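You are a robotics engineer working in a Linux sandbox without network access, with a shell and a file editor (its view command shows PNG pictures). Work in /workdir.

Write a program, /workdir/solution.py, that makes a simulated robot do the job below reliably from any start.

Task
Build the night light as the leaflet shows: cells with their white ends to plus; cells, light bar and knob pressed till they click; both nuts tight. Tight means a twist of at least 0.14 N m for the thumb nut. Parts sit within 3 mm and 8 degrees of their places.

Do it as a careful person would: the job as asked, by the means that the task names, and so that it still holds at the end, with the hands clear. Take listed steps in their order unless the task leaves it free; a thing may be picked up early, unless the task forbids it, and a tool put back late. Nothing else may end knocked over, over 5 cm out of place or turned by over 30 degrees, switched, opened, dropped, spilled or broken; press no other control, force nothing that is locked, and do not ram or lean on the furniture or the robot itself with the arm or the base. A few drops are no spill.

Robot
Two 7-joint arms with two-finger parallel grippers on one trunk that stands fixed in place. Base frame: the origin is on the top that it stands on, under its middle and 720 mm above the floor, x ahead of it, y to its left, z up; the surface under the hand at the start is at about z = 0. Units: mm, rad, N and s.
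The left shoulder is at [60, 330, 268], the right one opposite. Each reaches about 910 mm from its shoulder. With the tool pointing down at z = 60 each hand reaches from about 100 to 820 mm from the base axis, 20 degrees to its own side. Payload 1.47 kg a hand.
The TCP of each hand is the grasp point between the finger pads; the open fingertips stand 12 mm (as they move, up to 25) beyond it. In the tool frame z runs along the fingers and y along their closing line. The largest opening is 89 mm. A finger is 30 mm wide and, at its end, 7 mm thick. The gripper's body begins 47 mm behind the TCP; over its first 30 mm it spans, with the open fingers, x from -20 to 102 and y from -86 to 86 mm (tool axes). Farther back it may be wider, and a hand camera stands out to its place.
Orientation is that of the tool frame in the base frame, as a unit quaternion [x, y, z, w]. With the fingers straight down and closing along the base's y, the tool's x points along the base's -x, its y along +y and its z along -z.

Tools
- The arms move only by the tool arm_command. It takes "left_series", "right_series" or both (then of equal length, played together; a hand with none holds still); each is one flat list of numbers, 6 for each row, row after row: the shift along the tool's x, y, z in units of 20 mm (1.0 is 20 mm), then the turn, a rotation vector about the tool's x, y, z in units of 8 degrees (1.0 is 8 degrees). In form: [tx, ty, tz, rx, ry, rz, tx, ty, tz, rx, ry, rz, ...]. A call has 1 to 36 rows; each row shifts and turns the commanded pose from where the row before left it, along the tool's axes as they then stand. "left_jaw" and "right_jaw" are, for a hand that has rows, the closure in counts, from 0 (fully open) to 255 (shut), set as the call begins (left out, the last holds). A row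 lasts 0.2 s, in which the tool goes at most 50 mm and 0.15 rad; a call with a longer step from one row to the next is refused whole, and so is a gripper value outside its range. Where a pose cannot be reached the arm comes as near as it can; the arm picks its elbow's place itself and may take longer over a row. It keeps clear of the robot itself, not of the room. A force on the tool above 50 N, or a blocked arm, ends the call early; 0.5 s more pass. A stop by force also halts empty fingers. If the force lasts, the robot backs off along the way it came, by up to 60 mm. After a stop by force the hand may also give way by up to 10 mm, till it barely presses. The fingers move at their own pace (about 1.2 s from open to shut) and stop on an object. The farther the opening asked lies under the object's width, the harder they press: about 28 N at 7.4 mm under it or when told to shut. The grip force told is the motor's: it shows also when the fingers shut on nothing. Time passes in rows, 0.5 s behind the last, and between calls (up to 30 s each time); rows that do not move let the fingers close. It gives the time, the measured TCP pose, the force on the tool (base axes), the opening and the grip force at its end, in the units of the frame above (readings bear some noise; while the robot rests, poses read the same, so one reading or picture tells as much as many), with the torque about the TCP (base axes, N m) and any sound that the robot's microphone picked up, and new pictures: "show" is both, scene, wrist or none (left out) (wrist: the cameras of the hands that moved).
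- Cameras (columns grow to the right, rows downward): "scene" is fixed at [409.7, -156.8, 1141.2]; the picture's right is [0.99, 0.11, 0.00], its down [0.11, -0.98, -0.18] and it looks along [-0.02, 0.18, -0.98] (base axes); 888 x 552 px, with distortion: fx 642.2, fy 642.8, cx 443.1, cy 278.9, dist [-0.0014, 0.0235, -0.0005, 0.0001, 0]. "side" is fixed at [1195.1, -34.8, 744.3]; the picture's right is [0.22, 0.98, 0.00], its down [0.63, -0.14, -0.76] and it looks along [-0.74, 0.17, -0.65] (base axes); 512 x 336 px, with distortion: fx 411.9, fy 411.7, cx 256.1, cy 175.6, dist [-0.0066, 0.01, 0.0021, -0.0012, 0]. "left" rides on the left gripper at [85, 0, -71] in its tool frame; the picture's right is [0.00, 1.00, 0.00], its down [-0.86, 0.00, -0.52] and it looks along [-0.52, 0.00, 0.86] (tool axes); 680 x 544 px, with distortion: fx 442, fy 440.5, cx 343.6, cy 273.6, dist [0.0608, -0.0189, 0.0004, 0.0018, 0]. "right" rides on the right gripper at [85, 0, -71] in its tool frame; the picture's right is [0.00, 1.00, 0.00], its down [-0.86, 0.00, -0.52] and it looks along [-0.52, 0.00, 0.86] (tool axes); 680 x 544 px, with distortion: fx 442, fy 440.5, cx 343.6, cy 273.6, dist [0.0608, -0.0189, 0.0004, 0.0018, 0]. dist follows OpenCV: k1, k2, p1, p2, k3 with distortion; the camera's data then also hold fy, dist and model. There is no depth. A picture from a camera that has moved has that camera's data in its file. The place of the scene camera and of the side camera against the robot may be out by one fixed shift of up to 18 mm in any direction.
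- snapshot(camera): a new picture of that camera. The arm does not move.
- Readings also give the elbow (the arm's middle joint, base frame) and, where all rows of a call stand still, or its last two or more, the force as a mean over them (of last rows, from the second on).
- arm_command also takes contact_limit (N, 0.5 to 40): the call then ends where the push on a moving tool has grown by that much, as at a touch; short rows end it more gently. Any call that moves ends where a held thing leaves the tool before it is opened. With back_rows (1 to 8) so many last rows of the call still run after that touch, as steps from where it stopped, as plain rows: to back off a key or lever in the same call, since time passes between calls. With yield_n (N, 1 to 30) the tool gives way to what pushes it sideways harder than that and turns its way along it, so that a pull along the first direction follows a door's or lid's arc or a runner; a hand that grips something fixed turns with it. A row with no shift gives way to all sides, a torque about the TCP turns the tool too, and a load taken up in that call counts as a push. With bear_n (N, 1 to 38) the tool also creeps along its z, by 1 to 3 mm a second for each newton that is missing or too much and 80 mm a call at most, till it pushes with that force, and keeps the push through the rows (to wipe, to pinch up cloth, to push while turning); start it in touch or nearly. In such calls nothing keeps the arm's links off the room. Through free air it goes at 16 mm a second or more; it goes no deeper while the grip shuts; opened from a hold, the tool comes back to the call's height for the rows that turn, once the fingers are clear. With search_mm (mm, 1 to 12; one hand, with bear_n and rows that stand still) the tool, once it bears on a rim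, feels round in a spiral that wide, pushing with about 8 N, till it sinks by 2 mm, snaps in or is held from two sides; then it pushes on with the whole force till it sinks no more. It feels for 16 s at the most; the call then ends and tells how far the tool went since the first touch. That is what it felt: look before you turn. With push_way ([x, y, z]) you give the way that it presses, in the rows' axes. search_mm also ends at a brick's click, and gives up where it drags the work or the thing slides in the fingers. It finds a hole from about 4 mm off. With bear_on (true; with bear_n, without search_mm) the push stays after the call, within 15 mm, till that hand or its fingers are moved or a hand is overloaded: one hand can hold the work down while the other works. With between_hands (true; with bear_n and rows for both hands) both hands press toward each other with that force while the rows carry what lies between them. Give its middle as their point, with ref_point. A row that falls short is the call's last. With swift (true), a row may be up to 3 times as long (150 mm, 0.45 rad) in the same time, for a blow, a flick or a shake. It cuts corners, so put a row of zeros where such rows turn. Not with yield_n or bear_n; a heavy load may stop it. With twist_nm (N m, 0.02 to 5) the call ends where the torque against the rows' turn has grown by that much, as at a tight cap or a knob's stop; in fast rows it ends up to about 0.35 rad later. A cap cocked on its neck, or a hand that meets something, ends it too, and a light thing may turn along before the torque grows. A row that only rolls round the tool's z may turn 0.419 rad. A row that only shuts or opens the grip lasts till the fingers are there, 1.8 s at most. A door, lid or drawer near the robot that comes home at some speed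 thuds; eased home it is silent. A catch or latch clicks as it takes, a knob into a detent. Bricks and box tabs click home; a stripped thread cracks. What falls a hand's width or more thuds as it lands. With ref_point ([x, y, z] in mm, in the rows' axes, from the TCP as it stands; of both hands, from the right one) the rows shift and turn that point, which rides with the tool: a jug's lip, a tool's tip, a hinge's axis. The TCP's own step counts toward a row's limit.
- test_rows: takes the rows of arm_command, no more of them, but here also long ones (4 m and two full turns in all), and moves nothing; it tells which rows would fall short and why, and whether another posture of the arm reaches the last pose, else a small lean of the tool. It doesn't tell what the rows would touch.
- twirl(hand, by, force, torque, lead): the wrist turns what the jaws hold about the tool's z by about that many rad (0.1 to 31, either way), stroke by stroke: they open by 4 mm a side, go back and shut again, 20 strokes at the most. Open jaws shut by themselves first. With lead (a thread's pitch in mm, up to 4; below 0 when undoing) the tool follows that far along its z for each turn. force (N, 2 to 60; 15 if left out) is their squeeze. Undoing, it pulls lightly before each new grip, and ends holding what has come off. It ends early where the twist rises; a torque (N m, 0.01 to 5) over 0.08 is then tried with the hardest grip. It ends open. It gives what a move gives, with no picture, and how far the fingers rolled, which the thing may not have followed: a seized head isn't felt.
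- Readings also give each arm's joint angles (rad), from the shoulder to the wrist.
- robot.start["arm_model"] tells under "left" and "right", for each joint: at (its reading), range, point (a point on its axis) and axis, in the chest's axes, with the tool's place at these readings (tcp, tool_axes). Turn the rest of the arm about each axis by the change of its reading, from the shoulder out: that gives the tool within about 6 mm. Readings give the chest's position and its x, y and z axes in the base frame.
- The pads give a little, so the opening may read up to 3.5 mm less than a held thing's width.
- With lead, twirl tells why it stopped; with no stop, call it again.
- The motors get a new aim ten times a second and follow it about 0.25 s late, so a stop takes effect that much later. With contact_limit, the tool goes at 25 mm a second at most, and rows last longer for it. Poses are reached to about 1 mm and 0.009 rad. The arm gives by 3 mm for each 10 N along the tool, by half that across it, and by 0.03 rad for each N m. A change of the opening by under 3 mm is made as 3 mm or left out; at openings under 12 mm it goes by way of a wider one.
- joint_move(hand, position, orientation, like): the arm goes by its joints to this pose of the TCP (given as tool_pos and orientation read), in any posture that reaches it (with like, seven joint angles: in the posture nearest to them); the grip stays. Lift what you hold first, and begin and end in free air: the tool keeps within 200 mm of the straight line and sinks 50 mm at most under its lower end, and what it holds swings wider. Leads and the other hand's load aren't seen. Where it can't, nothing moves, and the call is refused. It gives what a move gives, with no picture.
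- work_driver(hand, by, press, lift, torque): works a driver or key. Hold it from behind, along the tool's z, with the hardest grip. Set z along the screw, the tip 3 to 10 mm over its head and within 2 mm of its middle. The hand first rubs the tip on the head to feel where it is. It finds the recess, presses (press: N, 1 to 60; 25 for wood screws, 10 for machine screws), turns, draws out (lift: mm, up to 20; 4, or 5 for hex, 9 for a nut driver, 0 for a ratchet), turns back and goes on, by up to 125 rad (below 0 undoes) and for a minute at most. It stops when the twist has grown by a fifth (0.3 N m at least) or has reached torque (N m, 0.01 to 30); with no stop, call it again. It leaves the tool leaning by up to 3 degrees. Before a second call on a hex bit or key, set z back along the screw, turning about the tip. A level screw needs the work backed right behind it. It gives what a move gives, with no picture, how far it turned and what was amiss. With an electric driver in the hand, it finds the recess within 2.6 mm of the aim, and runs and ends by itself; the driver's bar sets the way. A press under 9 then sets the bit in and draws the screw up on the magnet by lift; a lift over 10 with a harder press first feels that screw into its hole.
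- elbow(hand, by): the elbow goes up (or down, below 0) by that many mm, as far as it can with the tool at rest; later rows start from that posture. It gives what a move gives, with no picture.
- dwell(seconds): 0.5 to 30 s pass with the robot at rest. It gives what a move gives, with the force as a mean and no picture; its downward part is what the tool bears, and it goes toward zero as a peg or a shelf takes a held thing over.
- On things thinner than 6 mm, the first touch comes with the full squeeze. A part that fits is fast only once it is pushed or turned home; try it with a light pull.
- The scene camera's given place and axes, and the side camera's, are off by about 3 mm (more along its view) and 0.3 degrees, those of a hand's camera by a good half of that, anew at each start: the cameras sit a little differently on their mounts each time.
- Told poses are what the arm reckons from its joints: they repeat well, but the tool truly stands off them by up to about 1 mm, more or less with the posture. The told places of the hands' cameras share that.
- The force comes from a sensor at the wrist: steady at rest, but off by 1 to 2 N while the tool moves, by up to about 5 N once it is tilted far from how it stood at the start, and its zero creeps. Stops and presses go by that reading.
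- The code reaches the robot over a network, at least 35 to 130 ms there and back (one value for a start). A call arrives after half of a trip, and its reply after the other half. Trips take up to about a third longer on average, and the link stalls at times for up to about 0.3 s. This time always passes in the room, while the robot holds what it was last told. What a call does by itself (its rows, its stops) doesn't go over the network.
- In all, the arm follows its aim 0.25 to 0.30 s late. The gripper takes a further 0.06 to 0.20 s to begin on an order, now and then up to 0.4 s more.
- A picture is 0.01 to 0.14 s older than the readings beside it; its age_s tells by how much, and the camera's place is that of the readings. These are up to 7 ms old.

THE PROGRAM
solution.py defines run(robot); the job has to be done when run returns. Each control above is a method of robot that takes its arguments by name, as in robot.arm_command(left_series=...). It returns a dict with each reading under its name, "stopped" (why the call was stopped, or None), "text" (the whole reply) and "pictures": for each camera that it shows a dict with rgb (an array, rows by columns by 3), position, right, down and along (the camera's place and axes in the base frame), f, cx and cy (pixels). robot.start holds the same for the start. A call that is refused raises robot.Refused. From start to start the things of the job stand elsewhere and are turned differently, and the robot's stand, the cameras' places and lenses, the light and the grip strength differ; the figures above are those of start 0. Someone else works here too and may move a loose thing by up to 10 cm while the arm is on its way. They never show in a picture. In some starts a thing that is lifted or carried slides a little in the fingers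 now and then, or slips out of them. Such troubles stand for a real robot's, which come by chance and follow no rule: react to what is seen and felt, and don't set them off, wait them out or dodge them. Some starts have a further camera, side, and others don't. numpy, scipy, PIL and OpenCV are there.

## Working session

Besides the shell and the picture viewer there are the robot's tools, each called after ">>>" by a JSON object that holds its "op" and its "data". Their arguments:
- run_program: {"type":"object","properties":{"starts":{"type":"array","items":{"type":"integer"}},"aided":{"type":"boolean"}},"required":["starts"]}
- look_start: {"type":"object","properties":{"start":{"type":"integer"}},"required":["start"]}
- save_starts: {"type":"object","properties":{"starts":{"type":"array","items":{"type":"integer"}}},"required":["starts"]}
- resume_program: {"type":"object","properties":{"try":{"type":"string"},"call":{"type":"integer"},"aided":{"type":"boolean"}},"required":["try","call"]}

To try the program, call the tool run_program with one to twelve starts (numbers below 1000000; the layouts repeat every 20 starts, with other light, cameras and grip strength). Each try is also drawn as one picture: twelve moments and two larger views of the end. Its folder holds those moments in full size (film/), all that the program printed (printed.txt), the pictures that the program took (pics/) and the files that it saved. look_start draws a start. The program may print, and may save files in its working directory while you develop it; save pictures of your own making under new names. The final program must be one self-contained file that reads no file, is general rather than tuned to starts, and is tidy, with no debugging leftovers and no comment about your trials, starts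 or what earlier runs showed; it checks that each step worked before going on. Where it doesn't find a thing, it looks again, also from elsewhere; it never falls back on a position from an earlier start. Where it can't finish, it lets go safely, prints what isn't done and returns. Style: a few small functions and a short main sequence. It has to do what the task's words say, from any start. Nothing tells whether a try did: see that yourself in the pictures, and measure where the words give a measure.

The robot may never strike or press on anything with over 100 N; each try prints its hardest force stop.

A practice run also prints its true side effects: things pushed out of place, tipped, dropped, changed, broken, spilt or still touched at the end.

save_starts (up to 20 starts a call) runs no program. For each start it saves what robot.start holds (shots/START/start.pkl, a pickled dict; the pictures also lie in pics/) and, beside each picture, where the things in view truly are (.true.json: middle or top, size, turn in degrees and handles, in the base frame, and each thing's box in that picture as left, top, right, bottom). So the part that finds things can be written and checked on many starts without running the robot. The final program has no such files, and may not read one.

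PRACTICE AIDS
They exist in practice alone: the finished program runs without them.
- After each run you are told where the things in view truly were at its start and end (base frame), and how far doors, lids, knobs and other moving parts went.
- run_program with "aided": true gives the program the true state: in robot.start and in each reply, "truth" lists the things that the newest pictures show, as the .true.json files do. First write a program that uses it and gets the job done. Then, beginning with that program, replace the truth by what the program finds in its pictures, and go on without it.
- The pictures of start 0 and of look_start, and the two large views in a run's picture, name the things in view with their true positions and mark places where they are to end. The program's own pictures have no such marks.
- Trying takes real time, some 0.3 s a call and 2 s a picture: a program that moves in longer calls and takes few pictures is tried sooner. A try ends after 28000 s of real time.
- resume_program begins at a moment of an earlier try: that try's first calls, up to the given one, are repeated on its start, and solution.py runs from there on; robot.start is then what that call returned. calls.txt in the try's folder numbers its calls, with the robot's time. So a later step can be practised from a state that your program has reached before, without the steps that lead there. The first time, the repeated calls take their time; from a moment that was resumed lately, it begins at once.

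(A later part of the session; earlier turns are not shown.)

```bash
cd /workdir; wc -l src/*; cat mk.sh; cat src/f_steps.py
```

```text
  104 src/a_geom.py
  238 src/b_things.py
  335 src/c_vision.py
  173 src/d_arm.py
  269 src/e_bench.py
  631 src/f_steps.py
 1750 total
#!/bin/bash
cd /workdir
if [ "$1" = final ]; then cat src/*.py > solution.py; else cat src/*.py dev/dbg.py $1 > solution.py; fi
python -m pyflakes solution.py 2>/dev/null; python -c "import ast;ast.parse(open('solution.py').read())"; wc -l solution.py
python dev/smoke.py 2>&1 | tail -3


# ---------------------------------------------------------------------------------------------------------- handling

def grips(width, height, beyond, offsets=(0,), tilts=(0,), rolls=(0,), yaws=(0, pi)):
    """Grips across a part, as cost, width and tool frame; the fingertips go so far beyond a point at that height."""
    def grip(yaw, offset, tilt, roll):
        aside = np.clip(offset, -12, 12)
        point = apply(pose(turn=(0, 0, yaw)), (offset - aside, 0, height))
        depth = beyond + 0.27 * width * abs(roll) - tip_reach(width)
        tool = downward(point, yaw, tilt) @ pose(turn=(roll, 0, 0)) @ pose((aside, 0, depth))
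        return abs(offset) / 15 + 4 * abs(tilt) + 3 * abs(roll), width, tool

    return [grip(*choice) for choice in product(yaws, offsets, tilts, rolls)]


def either_way(*values):
    return [0, *values, *-np.array(values)]


def righting_grips(width, height):
    """Grips on a round part from any side, costed by how far from upright the hand can set it down."""
    def cost(offset, tilt):
        return abs(offset) / 15 + 15 * max(0, tilt - 1.15, -0.7 - tilt)

    return [(cost(offset, tilt), *grips(width, height, 4, [offset], [tilt])[0][1:])
            for offset, tilt in product(either_way(4, 8), np.arange(-2.8, 3.3, 0.2))]


def clutching_grips(part):
    """Grips from above on a small part as it lies, across whichever direction it is narrow enough in."""
    options = []
    for turn in ROUND:
        frame = inv(part.frame) @ pose(part.middle) @ turn
        across = apply(inv(frame), part.kind.surface)[:, 1]
        frame = frame @ pose((0, (across.min() + across.max()) / 2, 0))
        options += [(cost, width, frame @ grip) for cost, width, grip in grips(
            np.ptp(across), 0, 3, either_way(6, 12), either_way(0.3), yaws=[0]) if width < NARROW]
    return options


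def bar_grips(offsets):
    """Grips across the light bar, also askew for when it rests on its pegs and an edge; shallow ones cost more."""
    return [(cost + extra, width, grip) for extra, beyond in ((0, 4.3), (3, 2.3))
            for cost, width, grip in grips(35.8, 9.9, beyond, offsets, either_way(0.15), either_way(0.2, 0.4), [0])]


def face_grips(height):
    """Grips on a panel from above, with the fingertips at that height or, at a cost, higher up."""
    return [(extra / 5, *grip[1:]) for extra in (0, 10, 18) for grip in grips(4, height + extra, 0)]


def corner_grips(kind):
    """Grips on a panel's faces, at its outermost corner in any direction."""
    frames = [pose(turn=(0, angle, 0)) for angle in np.arange(12) * pi / 6]
    corners = [kind.surface[(kind.surface @ frame[:3, 2]).argmax()] * (1, 0, 1) for frame in frames]
    return [(cost, 4, pose(corner) @ frame @ grip) for corner, frame in zip(corners, frames)
            for cost, beyond in ((3, 18), (12, 10)) for _, _, grip in grips(4, 0, beyond)]


def passing_grips(flip, width, height, beyond):
    """Grips near either end of a part that lies overturned so, which leave its middle free for the other hand."""
    options = grips(width, height, beyond, (55, -55), rolls=either_way(0.25))
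    return [(cost, width, inv(flip) @ grip) for cost, _, grip in options]


# turns leave a part the same; grips serve to build it in, spare grips only to move it to a free spot, and passing grips
# to hand it over; entry is how far above its seat it may first meet something, and slack how far it rests unpressed.
Handling = namedtuple("Handling", "turns entry slack grips spare passing", defaults=[[]])
ROUND = [pose(turn=(0, 0, angle)) for angle in np.arange(24) * pi / 12]
ROLLED = [pose((0, 0, 6.9), (angle, 0, 0)) @ pose((0, 0, -6.9)) for angle in either_way(0.15)]
TAB_GRIPS = [(4 * lift, TAB, face @ pose(turn=(pi / 2, 0, 0)) @ downward((0, -9, lift - 2 + tip_reach(TAB)), yaw))
             for lift, face, yaw in product((0.5, 1.2, 1.9), BOTH_WAYS, (pi / 2, -pi / 2))]
EDGE_GRIPS = [grip for quarters in (1, 3) for grip in passing_grips(overturned(9.85, quarters, 17.9), 6.5, 30, 6)]
BOSS_GRIPS = [(cost - beyond / 2 + 1, width, inv(NUT_FLIP) @ grip)
              for beyond in (1.7, 1) for cost, width, grip in grips(14, 12, beyond, either_way(4, 8), yaws=[0])]
HANDLING = {
    CELL: Handling(
        ROLLED, entry=13, slack=8.5,
        grips=grips(13.8, 6.9, 3.5, either_way(6, 12), either_way(0.15, 0.3)),
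        spare=[*grips(13.8, 6.9, 3.5, either_way(18, 26, 31), either_way(0.3)),
               *grips(13.8, 6.9, -0.5, either_way(8), (0.4, -0.4)),
               *grips(49, 6.9, 3.5, either_way(4, 9, 13), either_way(0.25, 0.5), yaws=(pi / 2, -pi / 2))]),
    BAR: Handling(
        BOTH_WAYS, entry=8, slack=6, grips=bar_grips(either_way(15, 30)), spare=bar_grips(either_way(45, 58, 70)[1:]),
        passing=passing_grips(BAR_FLIP, 35.8, 3.15, 1.7) + EDGE_GRIPS),
    COVER: Handling(
        [np.eye(4)], entry=49, slack=2,
        grips=grips(59, 26, 10, either_way(15)),
        spare=grips(59, 30, 5, either_way(35)),
        passing=[grip for way in zip(COVER_FLIPS, (38, 59, 38), (46, 26, 46)) for grip in passing_grips(*way, 8)]),
    NUT: Handling(
        ROUND, entry=11, slack=7, grips=grips(22, 9.5, 4.5, either_way(4, 8), yaws=[0]), spare=righting_grips(22, 9.5),
        passing=BOSS_GRIPS),
    KNOB: Handling(
        ROUND, entry=11, slack=5, grips=grips(21, 9, 4, either_way(4, 8), yaws=[0]), spare=righting_grips(21, 8)),
    **{kind: Handling(
        [np.eye(4)], entry=13, slack=2.5, grips=face_grips(height), spare=corner_grips(kind), passing=TAB_GRIPS)
       for kind, height in zip(PANELS, (18, 55, 88))},
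}
MEETING_SPOTS = [(480, 0, 170), (540, -60, 220), (440, -80, 300)]
NARROW, TIGHT = 30, 0.14
Plan = namedtuple("Plan", "cost arm widths gap grip take_turn put_turn", defaults=[None] * 6)


def rate_tool(bench, tool, gaps, thing):
    """The cost of closing the fingers with the tool at this frame, for leaning and for being near other things."""
    lean, room = pi - lean_of(tool), 4 * (lean_of(tool) > pi - 1)
    for gap, back in zip((*gaps, gaps[0]), (1, 1, 20)):
        room = room > 0.3 and bench.room([Thing(hand_kind(round(gap)), tool @ pose((0, 0, -back)))], room, thing)
    return (4 - room) ** 2 / 3 + 3 * lean + 10 * max(0, lean - 0.3) if room > 0.3 else np.inf


def cheapest(bench, tools, gaps, thing):
    """For each arm, the cost and the index of the cheapest among these tool frames."""
    best = {arm: (np.inf, 0) for arm in bench.arms}
    rated = [(rate_tool(bench, tool, gaps, thing) + bench.whim(), n) for n, tool in enumerate(tools)]
    for (cost, n), arm in product(sorted(rated), best):
        if cost < best[arm][0]:
            best[arm] = min(best[arm], (cost + bench.strain(arm, tools[n]), n))
    return best


def plan_grip(bench, thing, choices, target=None):
    """The best of these grips for taking the thing and putting it at the target.

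    With no target it is only taken, and a small part may then turn its narrowest side to the fingers.
    """
    handling, best = HANDLING[thing.kind], Plan(np.inf)
    options = [(cost + extra, width, width + play, grip)
               for play, extra in ((13, 0), (7, 1.5), (4.5, 6)) for cost, width, grip in choices]
    for cost, width, gap, grip in sorted(options, key=first):
        if cost > best.cost:
            break
        least = 13.8 if target is None and thing.kind in SMALL and width < NARROW else width
        takes = cheapest(bench, [thing.frame @ turn @ grip for turn in handling.turns], (gap, least), thing)
        puts = dict.fromkeys(takes, (0, 0))
        if target is not None and cost + min(takes.values())[0] < best.cost:
            tools = [raised(target, handling.slack) @ turn @ grip for turn in handling.turns]
            puts = cheapest(bench, tools, (width + 8, width), thing)
        for arm in bench.arms:
            total = cost + takes[arm][0] + puts[arm][0] + 0.7 * (arm is not bench.out)
            if total < best.cost:
                turns = handling.turns[takes[arm][1]], handling.turns[puts[arm][1]]
                best = Plan(total, arm, (least, width), gap, grip, *turns)
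    return best


def plan_removal(bench, part):
    """The best grip for just taking the part away from where it lies."""
    handling = HANDLING[part.kind]
    plan = plan_grip(bench, part, handling.grips + handling.spare)
    return plan_grip(bench, part, clutching_grips(part)) if part.kind in SMALL and not plan.arm else plan


def take(bench, thing, plan):
    """Closes the fingers on the thing, from close by and after a last look at it."""
    arm, name, others = plan.arm, thing.kind.name, bench.others(thing)
    view, belief = arm.look(), stiffness((3, 3, 0.5), (0.01, 0.01, 0.03), arm.tool)
    frame, support = fit(thing.kind, thing.frame, belief, [view], others)
    if support > FAINT:
        thing.frame = frame
    elif hidden_share(thing, view.eye, others) < 0.5:
        raise Trouble(f"the {name} is not where it was")
    goal = thing.frame @ plan.take_turn @ plan.grip
    arm.reach(goal @ pose((0, 0, -26 if thing.kind in (COVER, *PANELS) else -16)))
    if arm.touch(goal[:3, 2] * (inv(arm.tool) @ goal)[2, 3]):
        arm.move(arm.aim @ pose((0, 0, -0.7)))
    deep_enough = (inv(arm.tool) @ goal)[2, 3] < 2.5
    if deep_enough:
        arm.grip(0)
    if not deep_enough or not plan.widths[0] - 4 < arm.gap < plan.widths[1] + 2:
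        arm.grip(plan.gap)
        arm.move(goal @ pose((0, 0, -45)))
        raise Trouble(f"the {name} was not caught")
    in_hand = inv(arm.tool) @ thing.frame @ plan.take_turn
    arm.held, arm.taken_at = thing, arm.aim
    arm.grasp = moved(in_hand, (0, -apply(in_hand, thing.kind.middle)[1], 0))


def pick(bench, thing, plan):
    """Takes the thing and lifts it."""
    arm = plan.arm
    arm.grip(plan.gap)
    bench.travel(arm, thing.frame @ plan.take_turn @ plan.grip @ pose((0, 0, -45)))
    take(bench, thing, plan)
    arm.move(arm.aim @ pose((0, 0, -20)), 4)
    arm.move(arm.aim @ pose((0, 0, -30)))


def free_spot(bench, arm, wanted):
    """A tool frame that has the held part on a free spot of the board, as little askew as the hand can turn it.

    Unless it is itself the part that is wanted, it is kept well away from that one.
    """
    def askew(tilt):
        frame = downward((0, 0, 0), 0, tilt) @ held.frame
        return (abs(frame[2, 0]) if held.kind is CELL else lean_of(frame)) + abs(tilt) / 9

    held = Thing(arm.held.kind, arm.grasp)
    tilt = min(np.arange(-0.4, 0.86, 0.05), key=askew)
    spots = apply(bench.board.frame, grid(np.arange(-250, 251, 25), np.arange(-110, 111, 22), [0]))
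    spots = sorted(spots, key=lambda spot: norm(spot - (440, 0, 0)) + norm(spot - arm.tool[:3, 3]) / 2)
    for (clearing, strain), spot in product(zip(CLEARINGS, (3, 6, 99)), spots):
        if bench.room([Thing(clearing, pose(spot))], 4) < 4:
            continue
        tools = [downward((0, 0, 0), yaw, tilt) for yaw in np.arange(12) * pi / 6]
        for tool in sorted(tools, key=lambda tool: angle_between(arm.tool, tool)):
            lowest = min(part.surface[:, 2].min() for part in arm.hand(tool))
            tool = moved(tool, (*(spot - apply(tool, held.middle))[:2], BOARD_TOP - lowest))
            hand = arm.hand(raised(tool, 8), arm.gap + 10)
            is_apart = wanted is arm.held or hand[1].room_to(wanted, 30) >= 30
            if is_apart and bench.room(hand, 7) >= 7 and bench.strain(arm, tool) < strain:
                return tool
    raise Trouble("there is no free spot")


def release(arm):
    """Opens the fingers a little and draws them back."""
    arm.held.frame, arm.held = arm.tool @ arm.grasp, None
    arm.grip(max(arm.gap + 10, 14))
    arm.move(arm.aim @ pose((0, 0, -55)))


def set_down(bench, arm, tool):
    """Lowers the held part till it rests, with the tool near this frame, and lets go."""
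    bench.travel(arm, raised(tool, 35))
    arm.reach(raised(tool, 18))
    arm.touch((0, 0, -22))
    release(arm)


def links_apart(bench, arms, tools):
    """How far the two arms' links are from each other with their tools at these frames."""
    return cdist(*(arm.links(bench.posture(arm, tool)) for arm, tool in zip(arms, tools))).min() - 2 * LINK_RADIUS


def rate_meeting(bench, giver, giving, taking):
    """The cost of having both tools at these frames, or infinity where the arms would come near each other."""
    arms, tools = (giver, bench.partner(giver)), (giving, taking)
    if taking[2, 2] > 0.2 or taking[1, 2] * giver.inward > -0.3:
        return np.inf
    cost = sum(bench.strain(arm, tool) for arm, tool in zip(arms, tools))
    if cost == np.inf or links_apart(bench, arms, tools) < 20:
        return np.inf
    hands = [Thing(hand_kind(round(OPEN)), tool) for tool in tools]
    return cost - hands[0].room_to(hands[1], 6) - bench.room([*giver.hand(giving), hands[1]], 25)


def plan_handover(bench, giver, target):
    """The best tool frame for holding an overturned part out, and the plan for the hand that takes it to the target."""
    part, taker, plans, options = giver.held, bench.partner(giver), [], []
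    handling, shy = HANDLING[part.kind], pose((0, 0, -3 * (part.kind is NUT)))
    for (_, width, grip), turn in product((grip for grip in handling.grips if grip[0] == 0), handling.turns):
        tool = raised(target, handling.slack) @ turn @ grip
        cost = bench.strain(taker, tool) + min(rate_tool(bench, tool, (width + 8, width), part), 20)
        plans.append(Plan(cost, taker, (width, width), width + 16, turn @ grip @ shy, np.eye(4)))
    for place, yaw, lean, roll in product(MEETING_SPOTS, either_way(0.5), (pi / 4, pi / 2), np.arange(4) * pi / 2):
        giving = downward(place, yaw) @ pose(turn=(giver.inward * lean, 0, 0)) @ pose(turn=(0, 0, roll))
        for plan in sorted(plans, key=first)[:6]:
            cost = plan.cost + rate_meeting(bench, giver, giving, giving @ giver.grasp @ plan.grip)
            options.append((cost + abs(yaw) + bench.whim(), giving, plan))
    cost, giving, plan = min(options, key=first)
    if cost == np.inf:
        raise Trouble("the hands cannot meet")
    return giving, plan


def hand_over(bench, giver, target):
    """Passes an overturned part to the other hand, which takes it by its top."""
    part, (giving, plan) = giver.held, plan_handover(bench, giver, target)
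    bench.travel(giver, giving)
    part.frame, taker = giver.tool @ giver.grasp, plan.arm
    try:
        taker.grip(plan.gap)
        bench.follow(taker, part.frame @ plan.grip @ pose((0, 0, -45)))
        take(bench, part, plan)
        taker.taken_at, bench.out = target @ plan.grip, taker
< truncated lines 292-321 >
...v(arm.grasp), height)


def sight_seat(bench, arm, anchor, seat, grasp):
    """Measures the anchor and the held part, first from beside the seat and then from right over it."""
    def look_from(tool):
        bench.travel(arm, tool)
        view = arm.look()
        refit_held(arm, view, grasp)
        return view

    def merit(tool):
        return bench.posture(arm, tool) is not None, bench.room(arm.hand(tool), 20), anchor.local(tool[:3, 3])[1]

    entry = HANDLING[arm.held.kind].entry
    sides = [over_seat(arm, anchor, seat, entry + 30) @ pose((0, side, 0)) for side in (-45, 45)]
    view = look_from(max(sides, key=merit))
    if not bench.refit(anchor, [view], reaches=(8, 5, 3, 1.5, 0.8)):
        raise Trouble(f"the {anchor.kind.name} is not where it was")
    bench.refit(anchor, [view, look_from(over_seat(arm, anchor, seat, entry + 14))], reaches=(3, 1.5, 0.8))


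def sink(arm, seated, slack):
    """Lowers the tool gently toward that frame, and tells whether it came within the slack."""
    for _ in range(3):
        arm.touch((0, 0, (seated - arm.tool)[2, 3] - 3))
        if (arm.tool - seated)[2, 3] < slack:
            return True
        arm.push(4)
    return False


def put(bench, arm, anchor, seat):
    """Lowers the held part into its seat and leaves it gripped. Where it does not go in, tries a little aside."""
    kind, handling, grasp = arm.held.kind, HANDLING[arm.held.kind], arm.grasp
    for offset in sorted(grid(*[either_way(1, 2)] * 2), key=norm)[:13]:
        sight_seat(bench, arm, anchor, seat, grasp)
        if kind in PANELS:
            tap_rim(arm, over_seat(arm, anchor, seat, SLOT_DEPTH, 6))
        arm.reach(over_seat(arm, anchor, seat, handling.entry + 5) @ pose((*offset, 0)))
        if sink(arm, over_seat(arm, anchor, seat, 0), handling.slack):
            return
        arm.move(raised(arm.aim, handling.entry + 8), 4)
    raise Trouble(f"the {kind.name} does not go in")


def top_of(thing):
    return thing.surface[:, 2].max()


def fingers_at(place, gap, frame):
    """Tool frames square to the given frame that have the fingertips, so far apart, at the place."""
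    heading = np.arctan2(frame[1, 0], frame[0, 0])
    return [raised(downward(place, heading + n * pi / 2), tip_reach(gap)) for n in range(4)]


def come_over(bench, thing, gaps, tools):
    """Brings the handiest arm just above the thing, over the best of these tool frames; returns the arm and that."""
    best = cheapest(bench, tools, gaps, thing)
    arm = min(best, key=lambda arm: best[arm][0] + 0.7 * (arm is not bench.out))
    if best[arm][0] == np.inf:
        raise Trouble(f"the {thing.kind.name} is out of reach")
    tool = tools[best[arm][1]]
    above = raised(tool, top_of(thing) + 5 + tip_reach(gaps[1]) - tool[2, 3])
    arm.grip(gaps[0])
    bench.travel(arm, raised(above, 30))
    arm.reach(above)
    return arm, tool


def can_be_gripped(bench, part, frame):
    """Whether the fingers would have room round a small part at this frame, at a bar's end or at a panel's tab."""
    if part.kind in SMALL:
        return bench.room([Thing(CLEARINGS[1], pose((*apply(frame, part.kind.middle)[:2], 4)))], 7, part) >= 7
    options = grips(35.8, 9.9, 6, (55, -55)) + EDGE_GRIPS if part.kind is BAR else TAB_GRIPS[:4]
    return any(bench.room([Thing(hand_kind(width + 19), frame @ grip)], 1.5, part) >= 1.5 for _, width, grip in options)


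def slides_free(bench, part, tool, shift):
    """Whether the part, with the shut fingers at this tool frame, can slide by the shift and then be gripped."""
    level = levelled(part.frame, BAR.middle, 0) if part.kind is BAR and abs(part.frame[2, 2]) > 0.4 else part.frame
    if not can_be_gripped(bench, part, moved(level, shift + (0, 0, 3))):
        return False
    way = [Thing(kind, moved(frame, shift * share + (0, 0, 3)))
           for share in np.linspace(1, 0.1, 10) for kind, frame in ((part.kind, part.frame), (hand_kind(0), tool))]
    return bench.room(way, 1, part) >= min(1, bench.room([Thing(part.kind, raised(part.frame, 3))], 2, part) - 1)


def drag(bench, part):
    """Slides the part under the fingertips to where it can be gripped. Tells whether there is such a place."""
    place = (*part.middle[:2], top_of(part) if part.kind in SMALL else part.middle[2] + 2)
    arm, tool = come_over(bench, part, (0, 0), fingers_at(place, 0, bench.base.frame))
    shifts = [shift for shift in grid(*[np.arange(-120, 121, 10)] * 2, [0]) if norm(shift) > 15]
    shifts.sort(key=lambda shift: norm(shift) + 20 * bench.whim())
    shift = next((shift for shift in shifts if slides_free(bench, part, tool, shift)), None)
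    if shift is not None and arm.touch((0, 0, (tool - arm.tool)[2, 3] - 5)):
        for _ in range(6):
            arm.push(8)
            arm.move(moved(arm.aim, shift / 6), 4)
        arm.push(0)
        part.frame = moved(part.frame, shift)
    arm.move(raised(arm.aim, 45))
    return shift is not None


def shove(bench, bar):
    """Pushes the light bar by one end to where it can be gripped. Tells whether there is such a place."""
    for distance, end in sorted(product(range(30, 131, 10), (70, -70)), key=lambda way: way[0] + 20 * bench.whim()):
        heading = -np.sign(end) * bar.frame[:3, 0] * (1, 1, 0) / norm(bar.frame[:2, 0])
        tools = fingers_at(apply(bar.frame, (end, 0, 9.85)) - 20 * heading - (0, 0, 2), 0, bar.frame)
        tools = [tool for tool in tools if slides_free(bench, bar, tool, distance * heading)]
        if tools and min(cheapest(bench, tools, (0, 0), bar).values())[0] < np.inf:
            arm, tool = come_over(bench, bar, (0, 0), tools)
            start, stuck = arm.tool, arm.touch((0, 0, (tool - arm.tool)[2, 3]))
            stuck = stuck or arm.move(moved(arm.aim, (distance + 15) * heading), 5, contact_limit=6)
            bar.frame = moved(bar.frame, heading * max(0, (arm.tool - start)[:3, 3] @ heading - 10))
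            arm.move(moved(arm.aim, (0, 0, 45) - 4 * heading))
            bench.setbacks += stuck
            return True
    return False


def press(bench, thing):
    """Presses the part with shut fingers till it clicks."""
    arm, _ = come_over(bench, thing, (0, 0), fingers_at((*thing.middle[:2], top_of(thing)), 0, bench.base.frame))
    clicks = arm.clicks
    touched = arm.touch((0, 0, -10))
    for force in range(5, 45 * touched, 5):
        arm.push(force)
        if arm.clicks > clicks and force >= 20:
            break
    arm.push(5)
    arm.push(0)
    arm.move(raised(arm.aim, 45))
    return touched


def reachable(bench, tools, gaps, thing):
    """The cost, the arm and the tool frame for all ways of taking up one of these frames."""
    rated = [(rate_tool(bench, tool, gaps, thing) + bench.whim(), tool) for tool in tools]
    ways = [(cost + bench.strain(arm, tool), arm, tool) for cost, tool in rated if cost < np.inf for arm in bench.arms]
    return [way for way in ways if way[0] < np.inf]


def plan_tightening(bench, nut):
    """The hand that holds the cover's far end, its tool frame, and where the other's strokes begin, and how long."""
    base, options = bench.base, []
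    far_side, height = -np.sign(base.local(nut.middle)[0]), base.frame[2, 3] + 54 + tip_reach(22)
    holdings = [base.frame @ pose((far_side * offset, 18, 10)) @ grip
                for offset, (_, _, grip) in product((60, 70, 80), grips(59, 30, 10, tilts=either_way(0.3, 0.55, 0.8)))]
    starts = [downward((*nut.middle[:2], height), yaw) for yaw in np.arange(12) * pi / 6]
    for hold, turn in product(reachable(bench, holdings, (75, 59), base), reachable(bench, starts, (32, 22), nut)):
        costs, (holder, turner), (holding, start) = zip(hold, turn)
        if holder is turner or far_side * (holding[:3, 2] @ base.frame[:3, 0]) > 0.1:
            continue
        room, hand = min(links_apart(bench, (holder, turner), (holding, start)), 40), Thing(hand_kind(75), holding)
        for stroke in np.arange(0, min(2.7 - turner.inward * bench.posture(turner, start)[6], 2.8), 0.3):
            room = room > 12 and hand.room_to(Thing(hand_kind(32), start @ pose(turn=(0, 0, stroke))), room)
            if room > 12 and stroke > 1:
                options.append((sum(costs) - room / 2 + 30 / stroke, holder, holding, start, stroke))
    if not options:
        raise Trouble("the hands have no room to tighten the nut")
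    return min(options, key=first)[1:]


def wring(arm, zero):
    """Turns the seated nut on in short steps till it is well past tight. Returns the twist that was read twice."""
    twists = [0]
    for _ in range(9):
        arm.roll(0.1)
        twists = sorted([*twists, arm.moment[2] - zero])
        if twists[-2] > 1.7 * TIGHT:
            break
    return twists[-2]


def screw_down(arm, start, stroke):
    """Turns the nut stroke by stroke, with the fingertips clear of the cover, and tells whether it came tight."""
    seated = False
    for _ in range(int(60 / stroke)):
        arm.reach(start)
        zero = arm.moment[2]
        arm.grip(0)
        if abs(arm.gap - 21.5) > 2:
            raise Trouble("the nut was not caught")
        if seated and wring(arm, zero) > 1.2 * TIGHT:
            return True
        arm.push(6 * (not seated))
        seated = not seated and arm.roll(stroke, 0.15, twist_nm=TIGHT)
        arm.grip(32)
        arm.roll(-angle_between(start, arm.aim))
    return False


def tighten(bench, nut):
    """Screws the nut down while the other hand holds the cover flat and still. Tells whether it came tight."""
    holder, holding, start, stroke = plan_tightening(bench, nut)
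    turner, backed = bench.partner(holder), holding @ pose((0, 0, -45))
    holder.grip(75)
    bench.travel(holder, backed)
    try:
        holder.reach(holding)
        holder.grip(0)
        if abs(holder.gap - 58) > 3:
            raise Trouble("the cover was not caught")
        holder.push(8)
        holder.push(8)
        turner.grip(32)
        bench.follow(turner, raised(start, 45))
        return screw_down(turner, start, stroke)
    finally:
        turner.grip(32)
        turner.move(raised(turner.aim, max(0, start[2, 3] + 45 - turner.aim[2, 3])))
        holder.grip(75)
        holder.move(backed)
        bench.follow(turner, turner.parking)


# --------------------------------------------------------------------------------------------------------------- job

# Each part with its seat on the base. The first nut comes again, since tightening the second may slacken it.
STEPS = [
    (CELL, (29.5, 18, 14.1)), (CELL, (-29.5, 18, 14.1)), (BAR, (0, 18, 23)), (COVER, (0, 18, 10)),
    (NUT, (-84, 18, 48)), (NUT, (84, 18, 48)), (NUT, (-84, 18, 48)), (KNOB, (0, -30, 13)),
    *[(kind, (0, y, 40)) for kind, y in zip(PANELS, (3, 18, 33))],
]
FASTEN = {CELL: press, BAR: press, KNOB: press, NUT: tighten}


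def height_in_seat(thing, target):
    """How far the part stands above its seat; infinite where it is not in the seat's mouth, or the wrong way round."""
    miss = thing.middle - apply(target, thing.kind.middle)
    askew = min(angle_between(target @ turn, thing.frame) for turn in HANDLING[thing.kind].turns)
    return miss[2] if norm(miss[:2]) < 2.8 and askew < 0.25 and -3 < miss[2] < HANDLING[thing.kind].slack else np.inf


def move_aside(bench, thing):
    """Takes the part to a free spot, or first the loose part that keeps the fingers from it, or else drags it."""
    near = [part for kind in (*SMALL, BAR, COVER) for part in bench.loose(kind) if part.room_to(thing, 25) < 25]
    for part in dict.fromkeys([thing, *sorted(near, key=lambda part: part.room_to(thing, 25))]):
        plan, is_flat = plan_removal(bench, part), part.kind in PANELS and abs(part.frame[2, 1]) > 0.8
        if plan.arm:
            pick(bench, part, plan)
            set_down(bench, plan.arm, free_spot(bench, plan.arm, thing))
        if plan.arm or (is_flat and drag(bench, part)) or (part.kind is BAR and shove(bench, part)):
            return
    if thing.kind not in SMALL or not drag(bench, thing):
        raise Trouble(f"no grip was found for the {thing.kind.name}")


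def bring(bench, thing, seat):
    """Puts the part in its seat; where it is awkward to grip as that needs, it is only moved aside."""
    target, handling = bench.base.frame @ seat, HANDLING[thing.kind]
    plan, passing = plan_grip(bench, thing, handling.grips, target), plan_grip(bench, thing, handling.passing)
    if passing.cost + 10 < plan.cost:
        plan = passing
    elif plan.cost > (20 if thing.kind in PANELS else 5) and plan.cost >= plan_removal(bench, thing).cost + 5:
        return move_aside(bench, thing)
    pick(bench, thing, plan)
    if plan is passing:
        hand_over(bench, plan.arm, target)
    put(bench, bench.out, bench.base, seat @ plan.put_turn)
    bench.out.grasp = bench.out.grasp @ inv(plan.put_turn)
    return release(bench.out)


def let_go(bench):
    """Puts a part that is still in the fingers back in its stand or where it was taken, or else down where it is."""
    arm = bench.out
    if not (arm and arm.held):
        return
    try:
        arm.move(raised(arm.tool, 40), 5)
        if arm.held.kind in PANELS and arm.grasp[2, 2] < -0.95:
            put(bench, arm, bench.board, STANDS[PANELS.index(arm.held.kind)])
            release(arm)
        else:
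            set_down(bench, arm, arm.taken_at)
    except Trouble:
        if arm.held:
            arm.touch((0, 0, -arm.tool[2, 3]))
            release(arm)


def install(bench, thing, seat):
    """Brings the part to its seat and fastens it, till a look shows it there."""
    kind, fastened, bench.setbacks = thing.kind, False, 0
    for attempt in range(18):
        try:
            if attempt and fastened is None:
                bench.locate(bench.base)
            bench.locate(thing)
            height = height_in_seat(thing, bench.base.frame @ seat)
            if height < 2.5 and (fastened or kind not in FASTEN):
                return bench.build_in(thing)
            if height < np.inf and kind in FASTEN:
                fastened = FASTEN[kind](bench, thing)
            else:
                fastened = False
                bring(bench, thing, seat)
        except Trouble as trouble:
            print(trouble)
            let_go(bench)
            fastened, bench.setbacks = None, bench.setbacks + 1
            if bench.setbacks > 5:
                break
    raise Trouble(f"the {kind.name} could not be put in its place")


def run(robot):
    bench, to_do, parts = Bench(robot), list(STEPS), {}
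    try:
        bench.take_stock()
        for kind, place in STEPS:
            parts[place] = parts.get(place) or bench.next_part(kind)
            install(bench, parts[place], pose(place))
            to_do.pop(0)
    except (Trouble, robot.Refused) as trouble:
        print(f"{trouble}; not done:", ", ".join(kind.name for kind, _ in dict.fromkeys(to_do)))
        let_go(bench)
    try:
        bench.park()
    except Trouble as trouble:
        print(trouble)
```

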